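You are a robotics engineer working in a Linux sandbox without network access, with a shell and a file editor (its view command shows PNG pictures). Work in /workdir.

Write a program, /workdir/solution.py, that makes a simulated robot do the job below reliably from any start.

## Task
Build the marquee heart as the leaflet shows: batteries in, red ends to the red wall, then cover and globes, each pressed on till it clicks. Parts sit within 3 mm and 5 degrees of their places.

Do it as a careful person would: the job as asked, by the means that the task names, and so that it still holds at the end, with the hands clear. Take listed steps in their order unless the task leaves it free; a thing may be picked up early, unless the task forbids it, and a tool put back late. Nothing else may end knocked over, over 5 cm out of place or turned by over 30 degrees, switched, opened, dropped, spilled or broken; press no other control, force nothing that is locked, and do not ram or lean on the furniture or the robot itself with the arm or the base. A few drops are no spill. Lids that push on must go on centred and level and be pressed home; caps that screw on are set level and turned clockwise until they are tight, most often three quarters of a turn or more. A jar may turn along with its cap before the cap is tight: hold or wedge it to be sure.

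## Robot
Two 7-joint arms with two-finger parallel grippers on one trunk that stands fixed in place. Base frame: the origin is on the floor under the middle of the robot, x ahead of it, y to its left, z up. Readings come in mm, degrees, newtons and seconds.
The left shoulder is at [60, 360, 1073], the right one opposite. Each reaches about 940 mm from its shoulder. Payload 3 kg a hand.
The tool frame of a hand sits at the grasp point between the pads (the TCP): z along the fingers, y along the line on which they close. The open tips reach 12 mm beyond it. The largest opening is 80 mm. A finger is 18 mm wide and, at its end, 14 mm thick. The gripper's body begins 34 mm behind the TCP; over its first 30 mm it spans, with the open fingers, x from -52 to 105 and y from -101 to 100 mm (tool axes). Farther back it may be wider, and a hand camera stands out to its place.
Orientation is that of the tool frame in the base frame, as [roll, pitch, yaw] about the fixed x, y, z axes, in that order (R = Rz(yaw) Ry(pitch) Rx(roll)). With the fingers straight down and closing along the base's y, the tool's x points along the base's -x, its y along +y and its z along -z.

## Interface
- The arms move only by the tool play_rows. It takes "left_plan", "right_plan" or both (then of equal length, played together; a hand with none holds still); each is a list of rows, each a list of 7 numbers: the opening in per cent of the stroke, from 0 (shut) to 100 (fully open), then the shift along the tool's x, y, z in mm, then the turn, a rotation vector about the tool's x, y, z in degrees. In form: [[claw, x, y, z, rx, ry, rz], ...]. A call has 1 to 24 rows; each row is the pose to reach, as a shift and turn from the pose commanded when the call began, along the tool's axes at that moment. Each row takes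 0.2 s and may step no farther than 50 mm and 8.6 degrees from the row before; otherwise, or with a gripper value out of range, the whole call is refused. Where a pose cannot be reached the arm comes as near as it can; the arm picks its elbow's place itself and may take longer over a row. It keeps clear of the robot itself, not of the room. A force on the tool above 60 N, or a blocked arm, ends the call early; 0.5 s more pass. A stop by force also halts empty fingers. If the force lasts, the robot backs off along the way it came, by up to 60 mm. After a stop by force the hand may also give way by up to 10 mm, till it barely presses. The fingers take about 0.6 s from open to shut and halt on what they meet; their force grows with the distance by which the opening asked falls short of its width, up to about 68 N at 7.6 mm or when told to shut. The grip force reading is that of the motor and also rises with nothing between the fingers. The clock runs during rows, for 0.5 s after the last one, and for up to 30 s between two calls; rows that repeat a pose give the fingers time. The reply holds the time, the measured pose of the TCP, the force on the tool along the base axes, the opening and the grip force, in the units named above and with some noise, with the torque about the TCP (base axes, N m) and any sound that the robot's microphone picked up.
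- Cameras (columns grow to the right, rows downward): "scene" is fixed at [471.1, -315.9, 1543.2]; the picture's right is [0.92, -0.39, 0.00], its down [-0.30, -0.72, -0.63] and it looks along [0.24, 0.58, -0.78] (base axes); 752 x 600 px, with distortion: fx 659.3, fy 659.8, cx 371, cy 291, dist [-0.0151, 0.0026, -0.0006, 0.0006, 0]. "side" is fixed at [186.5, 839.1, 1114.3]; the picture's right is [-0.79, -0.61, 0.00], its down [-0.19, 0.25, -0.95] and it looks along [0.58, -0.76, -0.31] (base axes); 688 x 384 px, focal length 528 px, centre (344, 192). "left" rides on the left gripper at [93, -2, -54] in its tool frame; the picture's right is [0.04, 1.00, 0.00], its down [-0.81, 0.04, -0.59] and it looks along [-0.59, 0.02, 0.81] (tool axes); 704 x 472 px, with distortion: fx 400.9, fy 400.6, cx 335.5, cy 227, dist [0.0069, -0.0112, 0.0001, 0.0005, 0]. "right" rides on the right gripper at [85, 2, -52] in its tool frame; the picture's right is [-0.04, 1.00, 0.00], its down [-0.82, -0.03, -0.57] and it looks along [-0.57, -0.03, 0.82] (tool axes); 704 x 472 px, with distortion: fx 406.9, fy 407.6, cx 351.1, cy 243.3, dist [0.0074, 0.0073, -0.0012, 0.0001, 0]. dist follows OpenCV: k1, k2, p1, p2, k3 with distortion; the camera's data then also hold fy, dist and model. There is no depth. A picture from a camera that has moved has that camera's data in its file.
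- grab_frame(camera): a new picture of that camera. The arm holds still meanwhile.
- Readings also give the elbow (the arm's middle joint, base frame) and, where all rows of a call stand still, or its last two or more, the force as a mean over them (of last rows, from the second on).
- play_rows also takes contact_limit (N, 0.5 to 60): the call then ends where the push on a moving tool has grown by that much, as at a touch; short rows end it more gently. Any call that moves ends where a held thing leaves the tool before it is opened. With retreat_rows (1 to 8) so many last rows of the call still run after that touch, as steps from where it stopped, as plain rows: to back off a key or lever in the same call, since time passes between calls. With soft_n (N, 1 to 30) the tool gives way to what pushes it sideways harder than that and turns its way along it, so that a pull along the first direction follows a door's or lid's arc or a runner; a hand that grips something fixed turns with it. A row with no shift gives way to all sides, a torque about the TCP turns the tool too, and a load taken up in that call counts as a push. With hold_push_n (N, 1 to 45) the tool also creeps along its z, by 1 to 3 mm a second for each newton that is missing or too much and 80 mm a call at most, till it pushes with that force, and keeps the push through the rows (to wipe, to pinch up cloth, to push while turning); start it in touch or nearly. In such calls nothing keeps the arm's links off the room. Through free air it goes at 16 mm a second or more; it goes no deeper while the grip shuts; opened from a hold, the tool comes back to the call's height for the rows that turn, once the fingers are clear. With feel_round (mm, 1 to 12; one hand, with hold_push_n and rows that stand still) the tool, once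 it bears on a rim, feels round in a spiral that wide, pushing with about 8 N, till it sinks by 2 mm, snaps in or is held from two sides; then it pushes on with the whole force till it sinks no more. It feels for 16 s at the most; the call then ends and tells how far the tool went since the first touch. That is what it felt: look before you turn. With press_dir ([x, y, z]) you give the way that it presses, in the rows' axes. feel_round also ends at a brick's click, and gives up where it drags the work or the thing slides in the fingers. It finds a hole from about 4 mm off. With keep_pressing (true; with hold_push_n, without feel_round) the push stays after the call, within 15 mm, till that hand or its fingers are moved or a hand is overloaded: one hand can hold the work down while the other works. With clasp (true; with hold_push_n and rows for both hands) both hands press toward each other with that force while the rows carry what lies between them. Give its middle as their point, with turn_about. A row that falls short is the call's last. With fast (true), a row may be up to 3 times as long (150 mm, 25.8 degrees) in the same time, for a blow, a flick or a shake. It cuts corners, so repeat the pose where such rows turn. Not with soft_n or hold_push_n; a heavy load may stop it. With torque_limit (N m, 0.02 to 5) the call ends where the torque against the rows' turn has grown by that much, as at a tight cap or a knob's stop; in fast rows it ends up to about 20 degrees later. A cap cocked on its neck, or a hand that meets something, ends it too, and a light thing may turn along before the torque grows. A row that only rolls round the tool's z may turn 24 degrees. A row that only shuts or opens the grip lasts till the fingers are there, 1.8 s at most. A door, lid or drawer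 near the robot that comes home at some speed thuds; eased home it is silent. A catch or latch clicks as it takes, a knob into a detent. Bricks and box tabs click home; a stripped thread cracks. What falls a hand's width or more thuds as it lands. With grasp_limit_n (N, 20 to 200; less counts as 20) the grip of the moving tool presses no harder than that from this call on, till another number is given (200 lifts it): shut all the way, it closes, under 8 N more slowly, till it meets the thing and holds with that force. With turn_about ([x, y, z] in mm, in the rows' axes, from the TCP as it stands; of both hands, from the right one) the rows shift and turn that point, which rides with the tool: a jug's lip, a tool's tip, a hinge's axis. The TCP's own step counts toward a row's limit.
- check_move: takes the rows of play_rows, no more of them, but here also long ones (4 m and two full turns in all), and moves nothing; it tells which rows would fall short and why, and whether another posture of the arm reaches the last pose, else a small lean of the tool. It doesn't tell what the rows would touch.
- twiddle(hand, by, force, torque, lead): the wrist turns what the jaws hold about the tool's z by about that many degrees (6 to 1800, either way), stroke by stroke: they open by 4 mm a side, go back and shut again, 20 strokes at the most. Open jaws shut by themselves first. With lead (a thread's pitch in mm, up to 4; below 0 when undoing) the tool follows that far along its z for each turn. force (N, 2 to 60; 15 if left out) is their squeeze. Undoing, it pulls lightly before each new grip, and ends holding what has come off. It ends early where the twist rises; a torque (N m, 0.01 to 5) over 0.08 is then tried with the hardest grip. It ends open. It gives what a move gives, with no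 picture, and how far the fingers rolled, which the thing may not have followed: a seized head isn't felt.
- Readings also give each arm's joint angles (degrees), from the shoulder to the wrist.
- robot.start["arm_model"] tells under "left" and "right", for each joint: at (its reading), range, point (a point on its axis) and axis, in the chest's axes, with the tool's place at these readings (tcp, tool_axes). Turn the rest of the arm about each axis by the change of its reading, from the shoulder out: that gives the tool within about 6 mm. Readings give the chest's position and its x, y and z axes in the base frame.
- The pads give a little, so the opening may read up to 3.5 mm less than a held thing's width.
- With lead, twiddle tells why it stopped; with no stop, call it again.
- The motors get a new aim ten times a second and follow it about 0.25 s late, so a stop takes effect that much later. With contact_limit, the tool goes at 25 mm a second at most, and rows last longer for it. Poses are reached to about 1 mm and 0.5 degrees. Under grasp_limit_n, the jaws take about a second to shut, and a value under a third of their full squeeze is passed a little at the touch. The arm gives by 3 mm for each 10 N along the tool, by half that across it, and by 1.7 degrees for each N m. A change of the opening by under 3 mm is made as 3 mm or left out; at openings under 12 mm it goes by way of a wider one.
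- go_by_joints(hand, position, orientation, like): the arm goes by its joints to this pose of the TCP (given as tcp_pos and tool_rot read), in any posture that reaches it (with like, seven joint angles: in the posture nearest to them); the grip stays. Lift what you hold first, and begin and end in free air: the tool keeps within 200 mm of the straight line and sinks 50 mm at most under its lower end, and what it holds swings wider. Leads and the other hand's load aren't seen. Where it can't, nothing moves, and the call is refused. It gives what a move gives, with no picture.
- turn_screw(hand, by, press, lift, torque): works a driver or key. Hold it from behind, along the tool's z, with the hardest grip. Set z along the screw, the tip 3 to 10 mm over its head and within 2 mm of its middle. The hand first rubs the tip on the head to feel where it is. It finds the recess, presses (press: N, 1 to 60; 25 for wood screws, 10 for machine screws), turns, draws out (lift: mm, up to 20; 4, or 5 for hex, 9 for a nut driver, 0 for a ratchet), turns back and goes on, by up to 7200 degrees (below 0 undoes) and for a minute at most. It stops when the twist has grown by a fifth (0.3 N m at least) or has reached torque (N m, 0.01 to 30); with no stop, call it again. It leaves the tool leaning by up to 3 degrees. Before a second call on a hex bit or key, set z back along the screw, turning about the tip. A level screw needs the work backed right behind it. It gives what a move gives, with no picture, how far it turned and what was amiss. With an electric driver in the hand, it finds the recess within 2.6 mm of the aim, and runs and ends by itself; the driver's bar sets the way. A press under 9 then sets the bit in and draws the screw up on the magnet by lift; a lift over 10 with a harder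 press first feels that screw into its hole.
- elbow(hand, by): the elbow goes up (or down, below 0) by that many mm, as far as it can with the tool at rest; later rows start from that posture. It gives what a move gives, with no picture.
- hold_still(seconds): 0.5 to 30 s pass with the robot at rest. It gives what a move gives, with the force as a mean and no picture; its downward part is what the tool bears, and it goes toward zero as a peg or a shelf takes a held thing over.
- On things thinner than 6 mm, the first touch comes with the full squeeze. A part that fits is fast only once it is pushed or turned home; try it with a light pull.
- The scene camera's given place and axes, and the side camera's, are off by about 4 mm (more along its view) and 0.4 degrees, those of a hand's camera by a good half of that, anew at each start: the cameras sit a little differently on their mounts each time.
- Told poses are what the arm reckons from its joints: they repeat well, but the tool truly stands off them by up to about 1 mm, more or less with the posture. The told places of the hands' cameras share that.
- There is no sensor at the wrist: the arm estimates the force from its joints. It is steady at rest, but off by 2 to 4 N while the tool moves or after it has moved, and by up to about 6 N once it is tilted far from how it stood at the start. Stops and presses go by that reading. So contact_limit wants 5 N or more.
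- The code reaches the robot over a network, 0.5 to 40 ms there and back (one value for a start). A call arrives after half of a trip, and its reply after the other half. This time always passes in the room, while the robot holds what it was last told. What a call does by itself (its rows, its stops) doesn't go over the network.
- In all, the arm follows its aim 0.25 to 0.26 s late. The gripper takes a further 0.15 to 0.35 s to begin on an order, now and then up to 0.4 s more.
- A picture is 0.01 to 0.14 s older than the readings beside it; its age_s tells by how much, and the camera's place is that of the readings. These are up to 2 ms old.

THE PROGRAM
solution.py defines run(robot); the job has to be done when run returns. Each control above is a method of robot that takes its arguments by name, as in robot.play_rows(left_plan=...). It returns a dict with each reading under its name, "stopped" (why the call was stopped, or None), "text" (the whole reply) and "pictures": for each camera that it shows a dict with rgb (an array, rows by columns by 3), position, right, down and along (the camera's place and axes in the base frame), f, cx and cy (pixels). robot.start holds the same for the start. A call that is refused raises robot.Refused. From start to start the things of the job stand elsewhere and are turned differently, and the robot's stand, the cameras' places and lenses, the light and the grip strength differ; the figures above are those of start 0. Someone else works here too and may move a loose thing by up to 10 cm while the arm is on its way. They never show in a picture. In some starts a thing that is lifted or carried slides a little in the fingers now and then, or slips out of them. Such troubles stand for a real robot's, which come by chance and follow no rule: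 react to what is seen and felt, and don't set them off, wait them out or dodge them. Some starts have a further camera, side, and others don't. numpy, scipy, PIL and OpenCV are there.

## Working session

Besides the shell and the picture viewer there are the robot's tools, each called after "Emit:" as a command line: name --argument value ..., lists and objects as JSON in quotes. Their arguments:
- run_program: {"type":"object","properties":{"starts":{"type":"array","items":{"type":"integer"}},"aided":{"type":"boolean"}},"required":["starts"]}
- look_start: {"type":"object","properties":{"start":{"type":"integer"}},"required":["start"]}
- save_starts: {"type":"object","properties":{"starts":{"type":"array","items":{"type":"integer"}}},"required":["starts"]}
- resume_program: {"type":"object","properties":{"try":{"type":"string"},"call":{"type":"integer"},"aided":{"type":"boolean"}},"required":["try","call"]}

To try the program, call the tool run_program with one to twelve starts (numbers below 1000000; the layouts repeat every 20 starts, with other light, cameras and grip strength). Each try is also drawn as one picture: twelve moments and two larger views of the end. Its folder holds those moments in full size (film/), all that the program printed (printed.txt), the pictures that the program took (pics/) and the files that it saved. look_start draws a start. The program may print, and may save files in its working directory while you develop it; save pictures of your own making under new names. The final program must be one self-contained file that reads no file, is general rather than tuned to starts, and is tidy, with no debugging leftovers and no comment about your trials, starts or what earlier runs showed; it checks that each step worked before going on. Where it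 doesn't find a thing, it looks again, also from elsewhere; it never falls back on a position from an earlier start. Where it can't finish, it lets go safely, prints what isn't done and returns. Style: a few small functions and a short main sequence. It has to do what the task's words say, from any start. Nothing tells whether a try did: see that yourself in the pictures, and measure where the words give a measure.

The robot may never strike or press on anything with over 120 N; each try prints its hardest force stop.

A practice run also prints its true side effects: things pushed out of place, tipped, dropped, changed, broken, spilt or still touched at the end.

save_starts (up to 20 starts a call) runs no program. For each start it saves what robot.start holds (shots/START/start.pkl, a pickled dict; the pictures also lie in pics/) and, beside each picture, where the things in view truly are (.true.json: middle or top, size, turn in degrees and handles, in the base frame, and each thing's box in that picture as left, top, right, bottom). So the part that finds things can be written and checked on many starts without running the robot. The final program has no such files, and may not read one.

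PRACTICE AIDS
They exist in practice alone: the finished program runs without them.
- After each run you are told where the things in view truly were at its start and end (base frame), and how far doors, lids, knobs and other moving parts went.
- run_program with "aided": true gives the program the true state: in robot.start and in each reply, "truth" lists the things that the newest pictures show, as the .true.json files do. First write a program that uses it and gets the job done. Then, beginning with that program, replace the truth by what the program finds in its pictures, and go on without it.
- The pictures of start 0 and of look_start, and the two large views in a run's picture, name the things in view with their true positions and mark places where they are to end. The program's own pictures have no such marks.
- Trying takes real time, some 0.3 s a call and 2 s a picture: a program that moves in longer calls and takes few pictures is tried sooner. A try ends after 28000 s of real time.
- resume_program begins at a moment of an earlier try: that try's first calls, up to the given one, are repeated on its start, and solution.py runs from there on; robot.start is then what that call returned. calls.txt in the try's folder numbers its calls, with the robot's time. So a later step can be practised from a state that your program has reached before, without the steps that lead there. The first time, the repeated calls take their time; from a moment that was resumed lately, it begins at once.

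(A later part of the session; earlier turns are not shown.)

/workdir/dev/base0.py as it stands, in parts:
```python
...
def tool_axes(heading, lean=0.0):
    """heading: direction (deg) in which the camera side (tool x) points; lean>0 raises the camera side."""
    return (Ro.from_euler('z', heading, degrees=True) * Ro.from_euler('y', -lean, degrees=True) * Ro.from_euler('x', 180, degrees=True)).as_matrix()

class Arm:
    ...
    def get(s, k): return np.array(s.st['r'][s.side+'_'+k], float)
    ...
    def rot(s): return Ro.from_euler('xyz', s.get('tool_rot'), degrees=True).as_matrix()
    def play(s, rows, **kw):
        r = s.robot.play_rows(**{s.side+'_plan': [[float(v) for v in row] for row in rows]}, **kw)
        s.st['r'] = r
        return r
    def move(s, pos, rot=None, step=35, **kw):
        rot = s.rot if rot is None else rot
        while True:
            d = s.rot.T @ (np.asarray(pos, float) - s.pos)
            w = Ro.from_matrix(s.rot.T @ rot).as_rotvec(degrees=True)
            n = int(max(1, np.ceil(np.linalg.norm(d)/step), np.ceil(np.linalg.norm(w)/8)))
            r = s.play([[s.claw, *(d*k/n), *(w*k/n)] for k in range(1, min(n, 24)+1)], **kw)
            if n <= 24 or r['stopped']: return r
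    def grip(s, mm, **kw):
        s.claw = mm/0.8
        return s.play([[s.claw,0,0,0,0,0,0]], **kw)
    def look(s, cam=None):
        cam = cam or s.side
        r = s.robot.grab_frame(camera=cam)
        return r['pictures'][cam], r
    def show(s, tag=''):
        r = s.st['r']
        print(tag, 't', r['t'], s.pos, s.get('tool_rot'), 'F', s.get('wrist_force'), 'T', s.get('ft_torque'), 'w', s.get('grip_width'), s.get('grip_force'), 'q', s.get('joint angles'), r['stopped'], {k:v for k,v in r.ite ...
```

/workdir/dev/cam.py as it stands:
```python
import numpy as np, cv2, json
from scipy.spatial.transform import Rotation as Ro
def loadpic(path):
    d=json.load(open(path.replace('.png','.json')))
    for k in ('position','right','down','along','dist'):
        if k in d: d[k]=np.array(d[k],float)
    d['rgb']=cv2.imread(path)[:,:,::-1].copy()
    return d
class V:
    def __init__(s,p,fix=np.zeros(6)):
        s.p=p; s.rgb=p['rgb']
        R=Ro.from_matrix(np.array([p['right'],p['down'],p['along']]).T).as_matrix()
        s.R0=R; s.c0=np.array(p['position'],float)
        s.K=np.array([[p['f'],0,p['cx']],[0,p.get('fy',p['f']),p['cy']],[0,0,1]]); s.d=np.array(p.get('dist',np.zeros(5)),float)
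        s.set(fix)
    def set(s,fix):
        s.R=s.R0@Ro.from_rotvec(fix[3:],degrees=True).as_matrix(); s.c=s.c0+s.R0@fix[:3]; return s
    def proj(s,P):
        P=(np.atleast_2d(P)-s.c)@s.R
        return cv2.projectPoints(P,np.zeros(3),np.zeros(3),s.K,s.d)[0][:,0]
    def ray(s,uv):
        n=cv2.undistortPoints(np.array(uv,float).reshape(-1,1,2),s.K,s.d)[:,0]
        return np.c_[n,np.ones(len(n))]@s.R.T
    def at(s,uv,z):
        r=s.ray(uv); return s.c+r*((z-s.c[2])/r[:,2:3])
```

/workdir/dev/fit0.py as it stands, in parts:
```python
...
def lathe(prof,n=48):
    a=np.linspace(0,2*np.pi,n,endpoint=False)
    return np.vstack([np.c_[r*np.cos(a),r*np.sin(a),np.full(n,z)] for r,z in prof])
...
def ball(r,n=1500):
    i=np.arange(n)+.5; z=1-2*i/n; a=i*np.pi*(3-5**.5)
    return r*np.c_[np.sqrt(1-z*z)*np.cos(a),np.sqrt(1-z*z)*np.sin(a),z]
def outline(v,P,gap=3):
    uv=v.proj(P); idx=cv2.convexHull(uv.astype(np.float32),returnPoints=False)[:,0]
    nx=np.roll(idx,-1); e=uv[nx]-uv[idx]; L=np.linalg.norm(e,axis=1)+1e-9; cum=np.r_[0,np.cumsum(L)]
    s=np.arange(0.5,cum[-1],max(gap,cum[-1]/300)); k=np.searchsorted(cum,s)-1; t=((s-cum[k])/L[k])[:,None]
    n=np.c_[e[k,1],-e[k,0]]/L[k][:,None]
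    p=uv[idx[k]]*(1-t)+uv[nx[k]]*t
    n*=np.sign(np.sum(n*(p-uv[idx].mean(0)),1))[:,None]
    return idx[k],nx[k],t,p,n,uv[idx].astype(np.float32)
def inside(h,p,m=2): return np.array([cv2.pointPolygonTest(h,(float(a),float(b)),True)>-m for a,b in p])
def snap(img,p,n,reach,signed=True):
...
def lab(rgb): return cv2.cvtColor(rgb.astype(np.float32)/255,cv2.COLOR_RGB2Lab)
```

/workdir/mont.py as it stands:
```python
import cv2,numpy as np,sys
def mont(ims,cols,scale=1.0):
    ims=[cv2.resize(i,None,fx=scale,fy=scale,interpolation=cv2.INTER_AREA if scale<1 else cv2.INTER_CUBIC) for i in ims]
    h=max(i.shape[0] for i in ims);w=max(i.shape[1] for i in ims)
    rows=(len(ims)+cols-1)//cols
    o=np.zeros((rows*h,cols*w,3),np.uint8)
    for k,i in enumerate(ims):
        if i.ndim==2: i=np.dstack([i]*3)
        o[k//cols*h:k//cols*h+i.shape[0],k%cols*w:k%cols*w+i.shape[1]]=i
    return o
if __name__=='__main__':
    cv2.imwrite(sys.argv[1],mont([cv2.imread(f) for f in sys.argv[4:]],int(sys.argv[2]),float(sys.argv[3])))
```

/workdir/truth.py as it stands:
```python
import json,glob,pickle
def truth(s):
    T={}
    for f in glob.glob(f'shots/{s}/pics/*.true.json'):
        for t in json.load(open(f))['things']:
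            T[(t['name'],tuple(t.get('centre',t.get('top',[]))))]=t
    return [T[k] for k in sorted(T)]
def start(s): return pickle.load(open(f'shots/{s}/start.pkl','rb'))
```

```bash
cd /workdir; cat > dev/m2.py <<'E'
import sys; sys.path.insert(0,'dev'); sys.path.insert(0,'.')
from fit0 import *
import pickle
np.set_printoptions(precision=2,suppress=True,linewidth=150)
x,yaw=pickle.load(open('tmp/m1.pkl','rb'))
P='runs/003_start4/pics/'
v=V(loadpic(P+'026_right.png'),x[19:25])
T=Ro.from_euler('xyz',[179.8,0,-.2],degrees=True).as_matrix(); p=np.array([661.4,-438.2,799.6])
c=(v.c-p)@T; print('cam',c)
for u,w in [(83,1512),(138,1510),(277,1510),(237,1568),(203,1582),(209,1609),(174,1696),(37,1699)]:
    r=v.ray([(100+u/3-.5,280+(w-1280)/3-.5)])[0]@T; print(c+r*(9-c[0])/r[0])
print('back')
for u,w in [(174,1696),(203,1745),(193,1761),(218,1764),(248,1812),(143,1818)]:
    r=v.ray([(100+u/3-.5,280+(w-1280)/3-.5)])[0]@T; print(c+r*(-12-c[2])/r[2])
# globes
vs=[V(loadpic(P+n+'_right.png'),x[19:25]) for n in ['023','026','028']]
for v in vs: v.f=-cv2.GaussianBlur(lab(v.rgb)[...,2]-lab(v.rgb)[...,1],(0,0),.5)
y=np.array([632,-410,634,-468,691,-408,693,-466,760,14.,8])
B=ball(1)
sph=lambda y,i:B*y[9]+[y[2*i],y[2*i+1],y[8]]
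nk=lambda y,i:lathe([(y[10],-8),(y[10],-18)])+[y[2*i],y[2*i+1],y[8]]
for reach in (8,4,3):
    ob=[]
    for v in vs:
        for i in range(4):
          for fn in (sph,nk):
            a,b,t,p,n,h=outline(v,fn(y,i),2); off,w=snap(v.f,p,n,reach); ok=(w>2)&(p.min(1)>4)&(p[:,0]<699)&(p[:,1]<467)
            ok&=~inside(outline(v,(nk if fn is sph else sph)(y,i))[5],p)
            if fn is nk: ok&=(a//48!=b//48)
            if ok.sum()>5: ob.append((v,i,a[ok],b[ok],t[ok],(p+n*off[:,None])[ok],n[ok],fn))
    s=least_squares(lambda y:np.concatenate([np.sum((v.proj(fn(y,i)[a]*(1-t)+fn(y,i)[b]*t)-e)*n,1) for v,i,a,b,t,e,n,fn in ob]),y,loss='soft_l1',f_scale=.3);y=s.x;print('globe',y,np.median(abs(s.fun)))
v=V(loadpic(P+'031_right.png'),x[19:25])
for z in (752,753): 
  q=v.at(np.array([[346,907-637],[666,948-637],[599,1116-637],[353,1094-637]])/1.35-.15,z);print(q.mean(0),np.linalg.norm(q-np.roll(q,1,0),axis=1))
# reach
from truth import *
S=np.array([(0,-80),(54.9,-27.95),(102.44,31.9),(62.6,85.85),(0,58.5),(-62.6,85.85),(-102.44,31.9),(-54.9,-27.95)])
import itertools
for s in range(20):
    T=truth(s)+truth(s+20); H=[t for t in T if t['name']=='marquee heart']
    if not H: print(s,'no heart'); continue
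    H=H[0]; a=np.radians(H['yaw']); W=S@np.array([[np.cos(a),np.sin(a)],[-np.sin(a),np.cos(a)]])*H['size'][0]/265+H['centre'][:2]
    sh=np.array([[60,360],[60,-360]]); d=lambda p:np.linalg.norm(sh-np.array(p[:2]),axis=1)
    out=[]
    for col,idx in (('white',[0,2,4,6]),('gold',[1,3,5,7])):
        G=[t['centre'] for t in truth(s) if t['name']==col+' globe']
        best=min(sorted([int(np.maximum(d(g),d(W[i])).min()) for g,i in zip(G,pm)],reverse=True) for pm in itertools.permutations(idx))
        out.append(best)
    print(s,out,'sock',max(int(d(w).min()) for w in W),'globe',max(int(d(t['centre']).min()) for t in T if t['name'].endswith('globe')),'bat/cover',[int(np.maximum(d(t['centre']),d(H['centre'])).min()) for t in truth(s) if t['name'] in('battery','battery cover')])
E
python3 dev/m2.py
```

```text
cam [ 86.55   5.51 -46.47]
[  9.   -52.76  10.57]
[  9.   -48.46  10.69]
[  9.   -37.41  10.55]
[  9.   -38.61   5.46]
[  9.   -40.72   4.32]
[  9.   -39.38   2.13]
[  9.   -39.18  -4.34]
[  9.   -48.58  -4.49]
back
[ 23.09 -31.06 -12.  ]
[ 17.65 -31.21 -12.  ]
[ 15.77 -32.43 -12.  ]
[ 15.4  -31.05 -12.  ]
[  9.31 -31.1  -12.  ]
[  8.53 -38.05 -12.  ]
globe [ 631.31 -408.94  633.49 -467.58  689.97 -406.74  692.03 -465.45  757.75   14.16    8.  ] 0.276147952603621
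globe [ 631.31 -408.9   633.49 -467.57  689.96 -406.73  692.04 -465.45  757.74   14.18    8.  ] 0.26695815505964765
globe [ 631.3  -408.91  633.48 -467.57  689.96 -406.74  692.04 -465.45  757.74   14.18    8.  ] 0.2663600572725594
[ 482.22 -453.1   752.  ] [54.32 60.29 52.47 60.84]
[ 481.21 -453.05  753.  ] [53.67 59.57 51.84 60.12]
0 [[833, 791, 738, 707], [849, 844, 783, 762]] sock 833 globe 849 bat/cover [730, 767, 726]
1 [[817, 779, 770, 719], [791, 777, 757, 668]] sock 817 globe 788 bat/cover [706, 714, 706]
2 no heart
3 [[830, 821, 820, 737], [808, 770, 760, 736]] sock 820 globe 830 bat/cover [709, 709, 788]
4 [[835, 802, 802, 785], [730, 690, 623, 582]] sock 730 globe 835 bat/cover [679, 686, 626]
5 [[850, 781, 748, 743], [816, 807, 747, 689]] sock 850 globe 797 bat/cover [770, 779, 742]
6 [[836, 789, 764, 735], [850, 832, 740, 737]] sock 850 globe 808 bat/cover [779, 779, 797]
7 [[867, 813, 797, 792], [842, 839, 724, 721]] sock 842 globe 780 bat/cover [749, 749, 749]
8 [[791, 767, 728, 680], [790, 754, 725, 665]] sock 790 globe 738 bat/cover [684, 684, 712]
9 [[794, 766, 714, 708], [811, 781, 702, 694]] sock 811 globe 766 bat/cover [745, 745, 747]
10 [[817, 797, 746, 694], [862, 814, 801, 753]] sock 862 globe 801 bat/cover [764, 764, 802]
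11 [[815, 797, 741, 711], [761, 760, 746, 647]] sock 760 globe 815 bat/cover [769, 769, 666]
12 [[824, 800, 770, 767], [819, 759, 736, 698]] sock 819 globe 824 bat/cover [720, 720, 752]
13 [[815, 779, 740, 702], [840, 805, 733, 714]] sock 840 globe 736 bat/cover [767, 773, 767]
14 [[792, 772, 674, 665], [836, 733, 725, 707]] sock 836 globe 754 bat/cover [746, 746, 743]
15 [[808, 788, 724, 694], [830, 729, 728, 726]] sock 830 globe 789 bat/cover [718, 718, 768]
16 [[769, 755, 730, 685], [794, 766, 741, 707]] sock 794 globe 768 bat/cover [750, 750, 695]
17 [[860, 817, 793, 711], [859, 855, 780, 687]] sock 855 globe 819 bat/cover [745, 745, 770]
18 [[848, 780, 688, 626], [845, 792, 791, 640]] sock 780 globe 848 bat/cover [705, 740, 669]
19 [[895, 826, 790, 724], [896, 823, 789, 734]] sock 896 globe 843 bat/cover [797, 797, 797]
```

```bash
cd /workdir; python3 - <<'E'
import sys; sys.path.insert(0,'dev')
from fit0 import *
from truth import *
from mont import mont
# views that see a hand from along its y axis
c=[]
for s in range(40):
    d=start(s)
    for cam in ('side','scene'):
        if cam not in d['pictures']: continue
        v=V(d['pictures'][cam])
        for h in ('left','right'):
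            p=np.array(d[h+'_tcp_pos']); r=p-v.c; D=np.linalg.norm(r); u=v.proj([p,p+[0,0,150]])
            if (u>20).all() and (u[:,0]<v.rgb.shape[1]-60).all() and (u[:,1]<v.rgb.shape[0]-20).all() and abs(r[1])/D>.93: c.append((D/v.K[0,0],s,cam,h,abs(r[1])/D))
c.sort(); print(c[:6]); ims=[]
for _,s,cam,h,_ in c[:6]:
    d=start(s); v=V(d['pictures'][cam]); p=np.array(d[h+'_tcp_pos'])
    X,Z=np.meshgrid(np.arange(-130,130,.5),np.arange(180,-30,-.5))
    uv=v.proj(np.c_[-X.ravel(),0*X.ravel(),Z.ravel()]+p).reshape(*X.shape,2).astype(np.float32)
    im=cv2.remap(v.rgb[:,:,::-1],uv[...,0],uv[...,1],cv2.INTER_CUBIC)
    for x in range(-120,130,20):
        for z in range(-20,180,20): cv2.circle(im,(int((x+130)*2),int((180-z)*2)),3 if x==z==0 else 1,(0,0,255),-1)
    ims.append(im)
cv2.imwrite('tmp/a.png',mont(ims,3))
E
```

```text
[(np.float64(1.6386247132159582), 23, 'scene', 'left', np.float64(0.9459262855801177)), (np.float64(1.9395672564163335), 12, 'scene', 'right', np.float64(0.9480933301453238)), (np.float64(1.9946480087561413), 33, 'scene', 'right', np.float64(0.9564881894689642)), (np.float64(2.303545519503179), 20, 'side', 'left', np.float64(0.9482189018408009)), (np.float64(2.469451020486113), 13, 'side', 'left', np.float64(0.9582880883235722)), (np.float64(2.5486086692965566), 20, 'scene', 'right', np.float64(0.9516597204485714))]
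```

View /workdir/tmp/a.png

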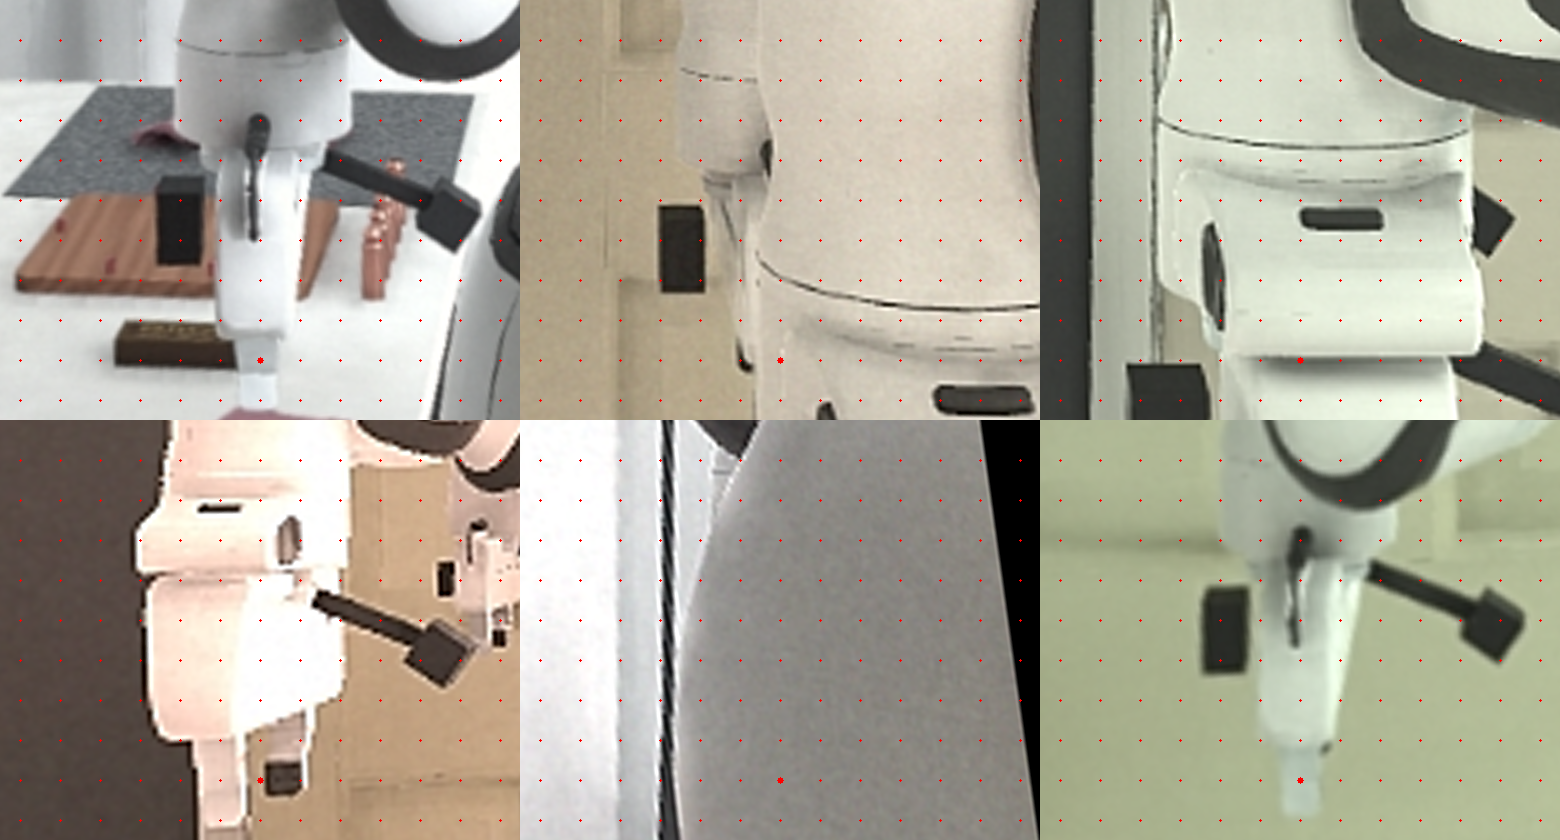

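```bash
cd /workdir; python3 - <<'E'
s=open('dev/base0.py').read()
s=s[:s.index('    def show')]+'''    def show(s, tag=''):
        r = s.st['r']
        np.set_printoptions(suppress=True,precision=2,linewidth=200)
        print(tag, 't', r['t'], s.pos, s.get('tool_rot'), 'F', s.get('wrist_force'), 'w', s.get('grip_width'), s.get('grip_force'), r['stopped'] or '', {k:v for k,v in r.items() if k not in ('t','text','pictures','stopped','truth','arm_model') and not k.startswith(('left_','right_','chest','left joints','right joints'))} or '')
'''
open('dev/base0.py','w').write(s)
E
cat dev/base0.py > solution.py; cat >> solution.py <<'E'
def run(robot):
    st = {'r': robot.start}
    L, R = Arm(robot,'left',st), Arm(robot,'right',st)
    L.move([400, 400, 1050])
    a=R
    H=lambda x,y,z:np.array([667.42,-206.19,741.5])+Ro.from_euler('z',-54.4,degrees=True).apply([x,y,z])
    def go(p,rot=None,tag=''):
        a.move(p,rot); a.move(p,rot); a.show(tag)
    def tr(name):
        p,r=a.look(); print([(t['centre'],t['yaw'],t['tilt']) for t in r['truth'] if t['name']==name])
    for b,y in (([644.3,-.3],-10.4),([617.3,28.7],17.0)):
        a.claw=40
        go([*b,800],tool_axes(223)); go([*b,753],tool_axes(223))
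        a.grip(0); a.show('shut'); tr('battery')
        a.move([*b,810]); go(H(0,y,55),tool_axes(305.6)); tr('battery')
        go(H(0,y,32),tool_axes(305.6)); tr('battery')
        for k in range(12):
            a.play([[0,0,0,1.5,0,0,0]]*3); a.show('dn')
            if a.get('wrist_force')[2]>25: break
        tr('battery')
        a.grip(17); a.show('open')
        a.move(H(0,y,55)); a.show(); tr('battery')
        a.grip(0); go(H(0,y,33))
        a.play([[0,0,0,0,0,0,0]]*10,hold_push_n=40); a.show('press')
        a.move(H(0,y,70)); tr('battery')
    a.claw=100
    c=[484.3,-453.3]
    go([*c,810],tool_axes(261)); go([*c,752],tool_axes(261)); a.grip(0); a.show('shut'); tr('battery cover')
    a.move([*c,820]); go(H(0,3.3,70),tool_axes(305.6)); tr('battery cover'); a.look('side')
    go(H(0,3.3,40),tool_axes(305.6))
    for k in range(16):
        a.play([[0,0,0,2,0,0,0]]*3); a.show('dn')
        if a.get('wrist_force')[2]>30: break
    tr('battery cover'); a.grip(70); a.move(H(0,3.3,80)); tr('battery cover')
    for g,s in (([690,-406.7],(62.6,85.85)),([692,-465.4],(54.9,-27.95))):
        T=tool_axes(370,28); off=-3*T[:,2]
        a.claw=55
        go(np.array([*g,810])+off,T); tr('gold globe'); go(np.array([*g,760])+off,T); a.grip(0); a.show('shut'); tr('gold globe')
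        a.move(np.array([*g,830])+off); go(H(*s,70)+off,T); tr('gold globe')
        go(H(*s,40)+off,T); tr('gold globe')
        for k in range(16):
            a.play([[0,*(a.rot.T@[0,0,-1.5]),0,0,0]]*3); a.show('dn')
            if a.get('wrist_force')[2]>30: break
        tr('gold globe'); a.grip(40); a.show('open'); a.move(H(*s,80)+off); tr('gold globe')
E
```

```text
(no output)
```

Emit:
run_program --starts '[4]' --aided true

```text
start 4: the program ran to its end; ended at 169 s after 166 calls; force stops 0; side effects: the hand isn't clear of mh gold3; picture: runs/004_start4/film.png
truly, at the start (base frame, mm): battery middle [618.0, 28.0, 745.0], turned -137.0 degrees; battery middle [645.0, -1.0, 745.0], turned -137.0 degrees; battery cover middle [485.0, -454.0, 741.0], turned 81.0 degrees; white globe middle [748.0, 53.0, 755.0], turned -92.0 degrees; white globe middle [760.0, -4.0, 755.0], turned -25.0 degrees; white globe middle [806.0, 65.0, 755.0], turned -39.0 degrees; white globe middle [817.0, 7.0, 755.0], turned -91.0 degrees; gold globe middle [632.0, -410.0, 755.0], turned 20.0 degrees; gold globe middle [634.0, -468.0, 755.0], turned 17.0 degrees; gold globe middle [691.0, -408.0, 755.0], turned -31.0 degrees; gold globe middle [693.0, -466.0, 755.0], turned -35.0 degrees; battery rest middle [631.0, 14.0, 738.0], turned -137.0 degrees; globe holder middle [662.0, -438.0, 736.0], turned -88.0 degrees; marquee heart middle [668.0, -207.0, 743.0], turned -55.0 degrees; globe holder middle [783.0, 30.0, 736.0], turned -79.0 degrees
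truly, at the end (base frame, mm): battery middle [683.0, -190.0, 752.0], turned -55.0 degrees; battery middle [661.0, -205.0, 752.0], turned -55.0 degrees; battery cover middle [675.0, -202.0, 760.0], turned 127.0 degrees; white globe middle [748.0, 53.0, 755.0], turned -92.0 degrees; white globe middle [760.0, -4.0, 755.0], turned -25.0 degrees; white globe middle [806.0, 65.0, 755.0], turned -39.0 degrees; white globe middle [817.0, 7.0, 755.0], turned -91.0 degrees; gold globe middle [632.0, -410.0, 755.0], turned 20.0 degrees; gold globe middle [775.0, -203.0, 766.0], turned -31.0 degrees; gold globe middle [678.0, -261.0, 766.0], turned -35.0 degrees; marquee heart middle [669.0, -200.0, 743.0], turned -55.0 degrees; globe holder middle [662.0, -438.0, 736.0], turned -88.0 degrees; battery rest middle [631.0, 14.0, 738.0], turned -137.0 degrees; leaflet middle [992.0, -328.0, 863.0], turned -120.0 degrees; globe holder middle [783.0, 30.0, 736.0], turned -79.0 degrees
truly, parts that move: pink mailer right front ear turns from 90 (shut) to 0 (open) degrees: -0 at the start, -0 to -0 on the way, -0 at the end
 142.0 [ 691.3 -465.5  763. ] [-179.8  -28.1   10.1] F [-0.2 -0.2  1.6] w 43.9 0.0  
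shut t 143.7 [ 691.1 -465.4  763. ] [179.7 -28.   10.3] F [-2.4 -0.7  1. ] w 25.8 35.3  
[([632.0, -410.0, 755.0], 20.0, 0), ([634.0, -468.0, 755.0], 17.0, 0), ([776.0, -208.0, 766.0], -31.0, 0), ([692.0, -467.0, 755.0], -35.0, 0)]
 t 147.1 [ 675.3 -266.7  814.1] [-179.9  -28.     9.7] F [-1.1 -1.1  1.3] w 25.8 35.8  
[([632.0, -410.0, 755.0], 20.0, 0), ([634.0, -468.0, 755.0], 17.0, 0), ([776.0, -208.0, 766.0], -31.0, 0), ([677.0, -267.0, 807.0], -35.0, 0)]
 t 148.8 [ 675.1 -266.7  784. ] [-179.8  -27.9   10.2] F [-0.8  0.   2.2] w 25.8 35.6  
[([632.0, -410.0, 755.0], 20.0, 0), ([634.0, -468.0, 755.0], 17.0, 0), ([776.0, -208.0, 766.0], -31.0, 0), ([677.0, -268.0, 777.0], -35.0, 0)]
dn t 149.9 [ 675.4 -267.   782.9] [-179.8  -27.9   10.2] F [-1.4  1.5  3.3] w 25.8 36.0  
dn t 151.1 [ 675.3 -267.1  781.1] [-179.8  -27.9   10.3] F [0.4 1.4 1.4] w 25.8 35.5  
dn t 152.2 [ 675.7 -267.   780.4] [-179.7  -28.    10.2] F [0.1 0.3 6. ] w 25.8 36.3  
dn t 153.3 [ 675.7 -266.9  780.3] [-179.7  -28.1   10.2] F [-0.8  0.   8.1] w 25.8 36.3  
dn t 154.5 [ 675.8 -266.8  780.1] [-179.7  -28.1   10.3] F [-0.6  0.  10. ] w 25.8 35.8  
dn t 155.6 [ 675.8 -266.5  779.9] [-179.6  -28.2   10.2] F [-1.6 -2.2 13. ] w 25.8 36.4  
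dn t 156.7 [ 675.6 -266.3  780.1] [-179.7  -28.3   10.2] F [ 0.  -2.8 15. ] w 25.8 36.0  
dn t 157.9 [ 675.6 -266.3  780. ] [-179.7  -28.4   10.2] F [-0.5 -3.  16.9] w 25.8 36.0  
dn t 159.0 [ 675.5 -266.   777.9] [-179.2  -28.3    9.8] F [-0.8 -1.1 16.8] w 25.8 35.5  
dn t 160.1 [ 675.5 -266.1  777.5] [-179.1  -28.3    9.7] F [-0.9 -1.5 18.4] w 25.8 36.0  
dn t 161.3 [ 675.4 -266.2  777.4] [-179.   -28.3    9.6] F [-1.5 -1.6 20.4] w 25.8 35.7  
dn t 162.4 [ 675.5 -266.2  777. ] [-178.8  -28.4    9.6] F [-2.4 -1.9 24.2] w 25.8 35.8  
dn t 163.5 [ 675.5 -266.   776.4] [-178.7  -28.5    9.5] F [-2.6 -2.  26.6] w 25.8 35.7  
dn t 164.7 [ 675.5 -266.   776.2] [-178.5  -28.5    9.4] F [-2.6 -2.3 28.9] w 25.8 36.1  
dn t 165.8 [ 675.5 -266.1  776.1] [-178.5  -28.6    9.2] F [-0.9 -2.4 30.4] w 25.8 35.8  
[([632.0, -410.0, 755.0], 20.0, 0), ([634.0, -468.0, 755.0], 17.0, 0), ([776.0, -208.0, 766.0], -31.0, 0), ([678.0, -267.0, 769.0], -35.0, 3)]
open t 168.3 [ 675.4 -266.5  779.6] [-178.1  -28.7    9.1] F [-1.4  0.8  0. ] w 39.8 0.0  
[([632.0, -410.0, 755.0], 20.0, 0), ([634.0, -468.0, 755.0], 17.0, 0), ([775.0, -203.0, 766.0], -31.0, 0), ([678.0, -261.0, 766.0], -35.0, 0)]
```

```bash
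cd /workdir; head -95 runs/004_start4/printed.txt | sed 's/  */ /g; s/\.0\([],)]\)/\1/g' | cut -c1-170; ls runs/004_start4/pics/*.png | xargs -n1 basename | tr '\n' ' '
```

```text
 t 7.4 [644.2 -0.4 800. ] [ 180. 0. -137.] F [-1.1 -1.5 1.2] w 32.0 0.0 
 t 9.1 [644.3 -0.3 753. ] [ 180. 0. -137.] F [-1.8 -0.9 1.3] w 32.0 0.2 
shut t 10.2 [644.4 -0.3 753.1] [ 180. 0. -137.] F [-1.7 -0.8 1.3] w 12.2 35.6 
[([618, 28, 745], -137, 3), ([645, -1, 745], -137, 4)]
 t 14.7 [ 658.9 -212.2 796. ] [-179.9 0. -54.3] F [-1.7 0.3 -0.6] w 12.2 36.1 
[([618, 28, 745], -137, 3), ([660, -213, 787], -54, 4)]
 t 16.3 [ 659.1 -212.1 773.3] [179.9 0.2 -54.3] F [-1.7 -1. -1. ] w 12.2 35.9 
[([618, 28, 745], -137, 3), ([660, -213, 765], -54, 4)]
dn t 17.5 [ 659. -213.2 772.5] [179.9 0.2 -54.3] F [-0.5 -0.7 1.5] w 12.2 36.1 
dn t 18.6 [ 659.1 -212.5 770.7] [179.9 0.2 -54.4] F [-0.1 -0.6 2.8] w 12.2 36.1 
dn t 19.8 [ 659.2 -212.8 769.9] [179.9 0.2 -54.3] F [-0.6 -1.1 2. ] w 12.2 35.8 
dn t 20.9 [ 659.3 -212.9 768.2] [179.9 0.2 -54.3] F [-0.4 -2.3 2.2] w 12.2 36.0 
dn t 22.0 [ 659.4 -212.8 767.3] [179.9 0.2 -54.3] F [ 0.7 -2.2 4. ] w 12.2 36.2 
dn t 23.1 [ 659.5 -212.7 766.8] [179.9 0.2 -54.3] F [-1. -1. 5.] w 12.2 35.8 
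dn t 24.3 [ 659.2 -212.6 766.5] [180. 0.1 -54.3] F [-1.3 -1.5 7.7] w 12.2 36.5 
dn t 25.4 [ 659.8 -212.2 766.2] [-179.9 0.1 -54.3] F [-1.9 -1.6 10.8] w 12.2 36.3 
dn t 26.6 [ 659.8 -212.3 766.1] [-179.9 0.1 -54.3] F [-2.1 -0.2 12.4] w 12.2 35.5 
dn t 27.7 [ 659.8 -212. 762.7] [-179.9 0.1 -54.3] F [0.4 1.3 8.4] w 12.2 36.8 
dn t 28.8 [ 660.1 -212.1 761. ] [-179.9 0.1 -54.2] F [0.7 1.3 7.6] w 12.2 35.7 {'heard': 'snap'}
dn t 29.9 [ 660.1 -212.1 761. ] [-179.9 0.1 -54.2] F [-0.7 0.9 11.3] w 12.2 36.1 
[([618, 28, 745], -137, 3), ([661, -213, 753], -54, 4)]
open t 31.5 [ 659.8 -212. 761. ] [-179.9 0.1 -54.2] F [-0.8 1.1 2.1] w 17.3 0.0 
 t 32.5 [ 657.7 -212.9 791.2] [-179.9 0.1 -54.2] F [-2.3 2.3 0.6] w 17.3 0.1 
[([618, 28, 745], -137, 3), ([661, -213, 753], -54, 4)]
 t 35.1 [ 659.8 -211.8 774.6] [-179.9 0.1 -54.2] F [-2.3 -1.1 1.5] w 0.0 26.0 
press t 37.6 [ 664.1 -209.5 770. ] [-179.3 -0.3 -54.1] F [-2.9 -3.1 38.9] w 0.0 25.6 
[([618, 28, 745], -137, 3), ([659, -213, 752], -54, 8)]
 t 42.1 [617.6 28.8 800.4] [-180. 0. -137.] F [-0.2 -1.4 1. ] w 32.0 0.0 
 t 43.7 [617.3 28.9 752.8] [-180. 0. -137.] F [-0.7 -0.8 0.6] w 32.0 0.1 
shut t 44.9 [617.3 28.8 752.7] [-180. 0. -137.] F [-0.7 -0.8 0.7] w 12.2 36.4 
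[([617, 28, 745], -137, 4), ([659, -213, 752], -54, 8)]
 t 49.4 [ 681.1 -196.3 796.3] [179.9 0. -54.1] F [-0.8 -0.9 -0.9] w 12.2 35.8 
[([682, -197, 788], -54, 4), ([659, -213, 752], -54, 8)]
 t 50.9 [ 680.4 -196.4 773.2] [179.9 0. -54.6] F [-1.3 -1.4 0.6] w 12.2 35.5 
[([681, -197, 765], -55, 4), ([659, -213, 752], -54, 8)]
dn t 52.1 [ 680.6 -196.2 771.5] [179.9 0. -54.6] F [ 1.1 -0.4 2.3] w 12.2 35.8 
dn t 53.2 [ 680.6 -196.3 770.2] [179.9 0. -54.6] F [-0.3 -0.5 1.4] w 12.2 36.0 
dn t 54.4 [ 680.4 -196.6 768.5] [179.9 0. -54.6] F [-2.1 -1.4 1.6] w 12.2 36.0 
dn t 55.5 [ 680.7 -196.3 767.3] [179.9 0. -54.6] F [-1.8 -0.3 1.1] w 12.2 36.3 
dn t 56.6 [ 680.7 -196.3 766.8] [179.9 0. -54.6] F [-1.8 -0.5 3.7] w 12.2 35.7 
dn t 57.8 [ 680.6 -196.3 766.3] [-180. 0. -54.6] F [-2.5 0.4 6. ] w 12.2 36.6 
dn t 58.9 [ 681. -196.4 765.9] [-180. -0.1 -54.6] F [-3. 0.7 8.6] w 12.2 36.2 
dn t 60.0 [ 681.5 -196.3 764.7] [-179.9 -0.1 -54.6] F [-0.7 -1.1 10.5] w 12.2 36.4 
dn t 61.1 [ 681.5 -196.3 764.7] [-179.9 -0.1 -54.6] F [-1.8 -1.4 12.5] w 12.2 36.2 
dn t 62.3 [ 681.9 -196.1 764.6] [-179.8 -0.2 -54.6] F [-2.9 -2.5 15.9] w 12.2 35.5 
dn t 63.4 [ 681.8 -196.2 760.6] [-179.9 -0.1 -54.6] F [-0.8 -0.8 10.9] w 12.2 35.9 {'heard': 'snap'}
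dn t 64.5 [ 681.8 -196.2 760.6] [-179.9 0. -54.6] F [-1.8 -2.4 13.3] w 12.2 36.1 
[([683, -197, 752], -55, 5), ([660, -213, 752], -54, 8)]
open t 66.6 [ 681.3 -196.6 760.6] [179.9 0. -54.6] F [-1.1 -0.6 1.5] w 17.3 0.5 
 t 67.5 [ 679.9 -197.1 789. ] [-179.9 -0.1 -54.1] F [-2.4 0.2 -5. ] w 17.3 0.1 
[([679, -199, 775], -54, 29), ([657, -215, 782], -54, 22)]
 t 70.3 [ 682. -196.3 774.7] [-179.9 -0.1 -54.1] F [-1. -0.7 0.5] w 0.0 25.1 
press t 72.8 [ 687. -194.4 769.6] [-178.8 -0.4 -54.2] F [-5.5 0.2 39.5] w 0.0 26.1 
[([680, -197, 752], -54, 38), ([657, -213, 752], -54, 8)]
 t 78.5 [ 483.3 -454.3 810.2] [-179.8 0.2 -99.3] F [-1.5 -0.5 -0.1] w 79.6 0.1 
 t 80.2 [ 484. -454.1 751.8] [-179.9 0.2 -99.3] F [-0.8 -0.8 1.2] w 79.6 0.0 
shut t 81.8 [ 483.9 -454.1 752.1] [-179.9 0.2 -99.3] F [-0.7 -1.8 1.7] w 54.1 36.4 
[([485, -454, 742], 81, 0)]
 t 86.0 [ 669.8 -204.7 811.9] [179.8 0. -54.3] F [ 0.5 -0.2 -1. ] w 54.1 36.1 
[([670, -205, 802], 126, 0)]
 t 87.6 [ 670.2 -205. 780.9] [179.9 -0.1 -54.8] F [-1.1 0.3 2.4] w 54.1 36.0 
dn t 88.7 [ 670. -204.8 778.5] [179.9 -0.1 -54.8] F [-0.5 -2.1 1.6] w 54.1 36.8 
dn t 89.8 [ 670.1 -205. 777.4] [179.9 0. -54.8] F [ 0.8 -0.9 3.1] w 54.1 36.2 
dn t 91.0 [ 670.4 -204.9 777.2] [-179.9 0.1 -54.7] F [-0.1 -0.2 6.1] w 54.1 35.9 
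dn t 92.1 [ 671.5 -204. 777. ] [-179.9 0.1 -54.7] F [-1.2 -0.7 8.1] w 54.1 35.8 
dn t 93.2 [ 671.8 -204.2 777. ] [-179.9 0. -54.8] F [-3.5 -2.5 11.9] w 54.1 35.8 
dn t 94.4 [ 671.8 -203.9 777. ] [-179.9 -0.1 -54.7] F [-2.2 -0.8 16.1] w 54.1 35.9 
dn t 95.5 [ 672.1 -204.2 776.9] [-179.9 -0.2 -54.8] F [-3.2 -1.2 19.6] w 54.1 35.8 
dn t 96.6 [ 672.8 -204.1 777.1] [-179.9 -0.3 -54.8] F [-3.9 -1.6 23. ] w 54.1 35.6 
dn t 97.8 [ 673.1 -204. 777.1] [-179.8 -0.4 -54.8] F [-4.4 -3. 26.8] w 54.1 35.5 
dn t 98.9 [ 673.8 -203.6 777. ] [-179.8 -0.4 -54.8] F [-1.8 0.4 29.7] w 54.1 36.6 
dn t 100.0 [ 674.1 -203.4 777. ] [-179.7 -0.5 -54.8] F [-4.5 -0.8 35.8] w 54.1 35.7 
[([674, -203, 767], 125, 0)]
[([675, -210, 761], 128, 17)]
 t 106.1 [ 689.1 -407.7 811.9] [-179.6 -28.1 9.4] F [-0.7 1.2 1.9] w 44.2 0.0 
[([632, -410, 755], 20, 0), ([634, -468, 755], 17, 0), ([691, -408, 755], -31, 0), ([693, -466, 755], -35, 0)]
 t 107.8 [ 688.1 -406.6 762.1] [179.8 -28. 10.3] F [-2.1 0. 3.4] w 44.2 0.1 
shut t 109.4 [ 688.4 -406.4 762. ] [179.8 -27.9 10.2] F [-3.7 1.2 2.4] w 25.8 35.8 
[([632, -410, 755], 20, 0), ([634, -468, 755], 17, 0), ([691, -407, 755], -31, 0), ([693, -466, 755], -35, 0)]
 t 113.3 [ 772.6 -207.6 813.7] [179.6 -27.9 10.3] F [-1. 0.1 1.6] w 25.8 35.8 
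[([632, -410, 755], 20, 0), ([634, -468, 755], 17, 0), ([775, -208, 807], -31, 0), ([693, -466, 755], -35, 0)]
 t 114.8 [ 772. -208.1 783.8] [-179.8 -28. 10. ] F [-1.8 0.3 1.3] w 25.8 35.6 
[([632, -410, 755], 20, 0), ([634, -468, 755], 17, 0), ([775, -209, 777], -31, 0), ([693, -466, 755], -35, 0)]
dn t 115.9 [ 771.9 -208.3 782.4] [-179.8 -28. 10. ] F [-3.1 1.7 2.7] w 25.8 35.5 
dn t 117.1 [ 771.8 -208.2 780.8] [-179.8 -28. 10. ] F [-1.7 1.1 2.9] w 25.8 35.5 
dn t 118.2 [ 772. -207.9 780.2] [-179.8 -28. 10. ] F [-0.4 1.5 5.7] w 25.8 35.7 
dn t 119.3 [ 771.9 -207.6 779.7] [-179.7 -28.1 10. ] F [-1.6 1.4 7.8] w 25.8 36.1 
dn t 120.5 [ 772. -207.3 778.7] [-179.7 -28.1 10. ] F [0.1 1.9 8.6] w 25.8 35.8 
dn t 121.6 [ 771.7 -208.3 774.6] [-179.8 -28. 10. ] F [-1.2 -0.5 1.2] w 25.8 35.2 
dn t 122.7 [ 772.1 -208.2 773.3] [-179.8 -28. 10. ] F [-1.1 -1.7 -0.1] w 25.8 35.9 
dn t 123.9 [ 772.2 -208.1 772.8] [-179.8 -28. 10. ] F [-0.8 -1.3 2.5] w 25.8 35.2 
dn t 125.0 [ 772.3 -208.1 772.7] [-179.9 -28.1 10. ] F [-1.2 -1.6 4.5] w 25.8 35.9 
dn t 126.1 [ 772.6 -207.8 772.7] [-179.9 -28.1 10.1] F [-2.1 -1.5 8. ] w 25.8 35.0 
dn t 127.3 [ 772.8 -207.7 772.4] [-179.9 -28.2 10.1] F [-2.3 -1.9 10. ] w 25.8 36.0 
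dn t 128.4 [ 772.7 -207.5 772.4] [-179.9 -28.3 10.1] F [-1.2 -2.1 11.3] w 25.8 36.3 
000_left.png 000_right.png 000_scene.png 000_side.png 008_right.png 013_right.png 016_right.png 031_right.png 035_right.png 042_right.png 049_right.png 054_right.png 057_right.png 072_right.png 076_right.png 083_right.png 090_right.png 095_right.png 096_side.png 112_right.png 116_right.png 119_right.png 124_right.png 128_right.png 132_right.png 151_right.png 155_right.png 158_right.png 163_right.png 167_right.png 170_right.png 188_right.png 191_right.png 
```

```bash
cd /workdir; sed -n 96,104p runs/004_start4/printed.txt | sed 's/  */ /g; s/\.0\([],)]\)/\1/g' | cut -c1-170; P=runs/004_start4/pics; python3 mont.py tmp/a.png 3 0.9 $P/{013,016,072,076,083,095,112,116,119,128,132,151}_right.png
```

```text
dn t 129.5 [ 773.1 -207.4 772.4] [-179.8 -28.4 10.1] F [-0.7 -1.3 15. ] w 25.8 35.8 
dn t 130.7 [ 773.2 -207.4 772.4] [-179.8 -28.4 10.1] F [-1.3 -1.5 16.7] w 25.8 35.7 
dn t 131.8 [ 773.2 -207.4 772.3] [-179.8 -28.5 10.1] F [-2.5 -2.1 20.3] w 25.8 35.4 
dn t 132.9 [ 773.3 -207.4 772.3] [-179.8 -28.5 10.1] F [-3.2 -2.3 21.9] w 25.8 35.8 
[([632, -410, 755], 20, 0), ([634, -468, 755], 17, 0), ([776, -208, 766], -31, 1), ([693, -466, 755], -35, 0)]
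open t 135.0 [ 773.2 -207.3 772.5] [-179.9 -28.5 10.1] F [-2.1 -0.3 1. ] w 40.1 0.1 
[([632, -410, 755], 20, 0), ([634, -468, 755], 17, 0), ([776, -208, 766], -31, 0), ([693, -466, 755], -35, 0)]
 t 140.3 [ 690.4 -466.6 813. ] [179.7 -28. 9.8] F [-2.1 1.9 0.4] w 43.9 0.0 
[([632, -410, 755], 20, 0), ([634, -468, 755], 17, 0), ([776, -208, 766], -31, 0), ([693, -466, 755], -35, 0)]
```

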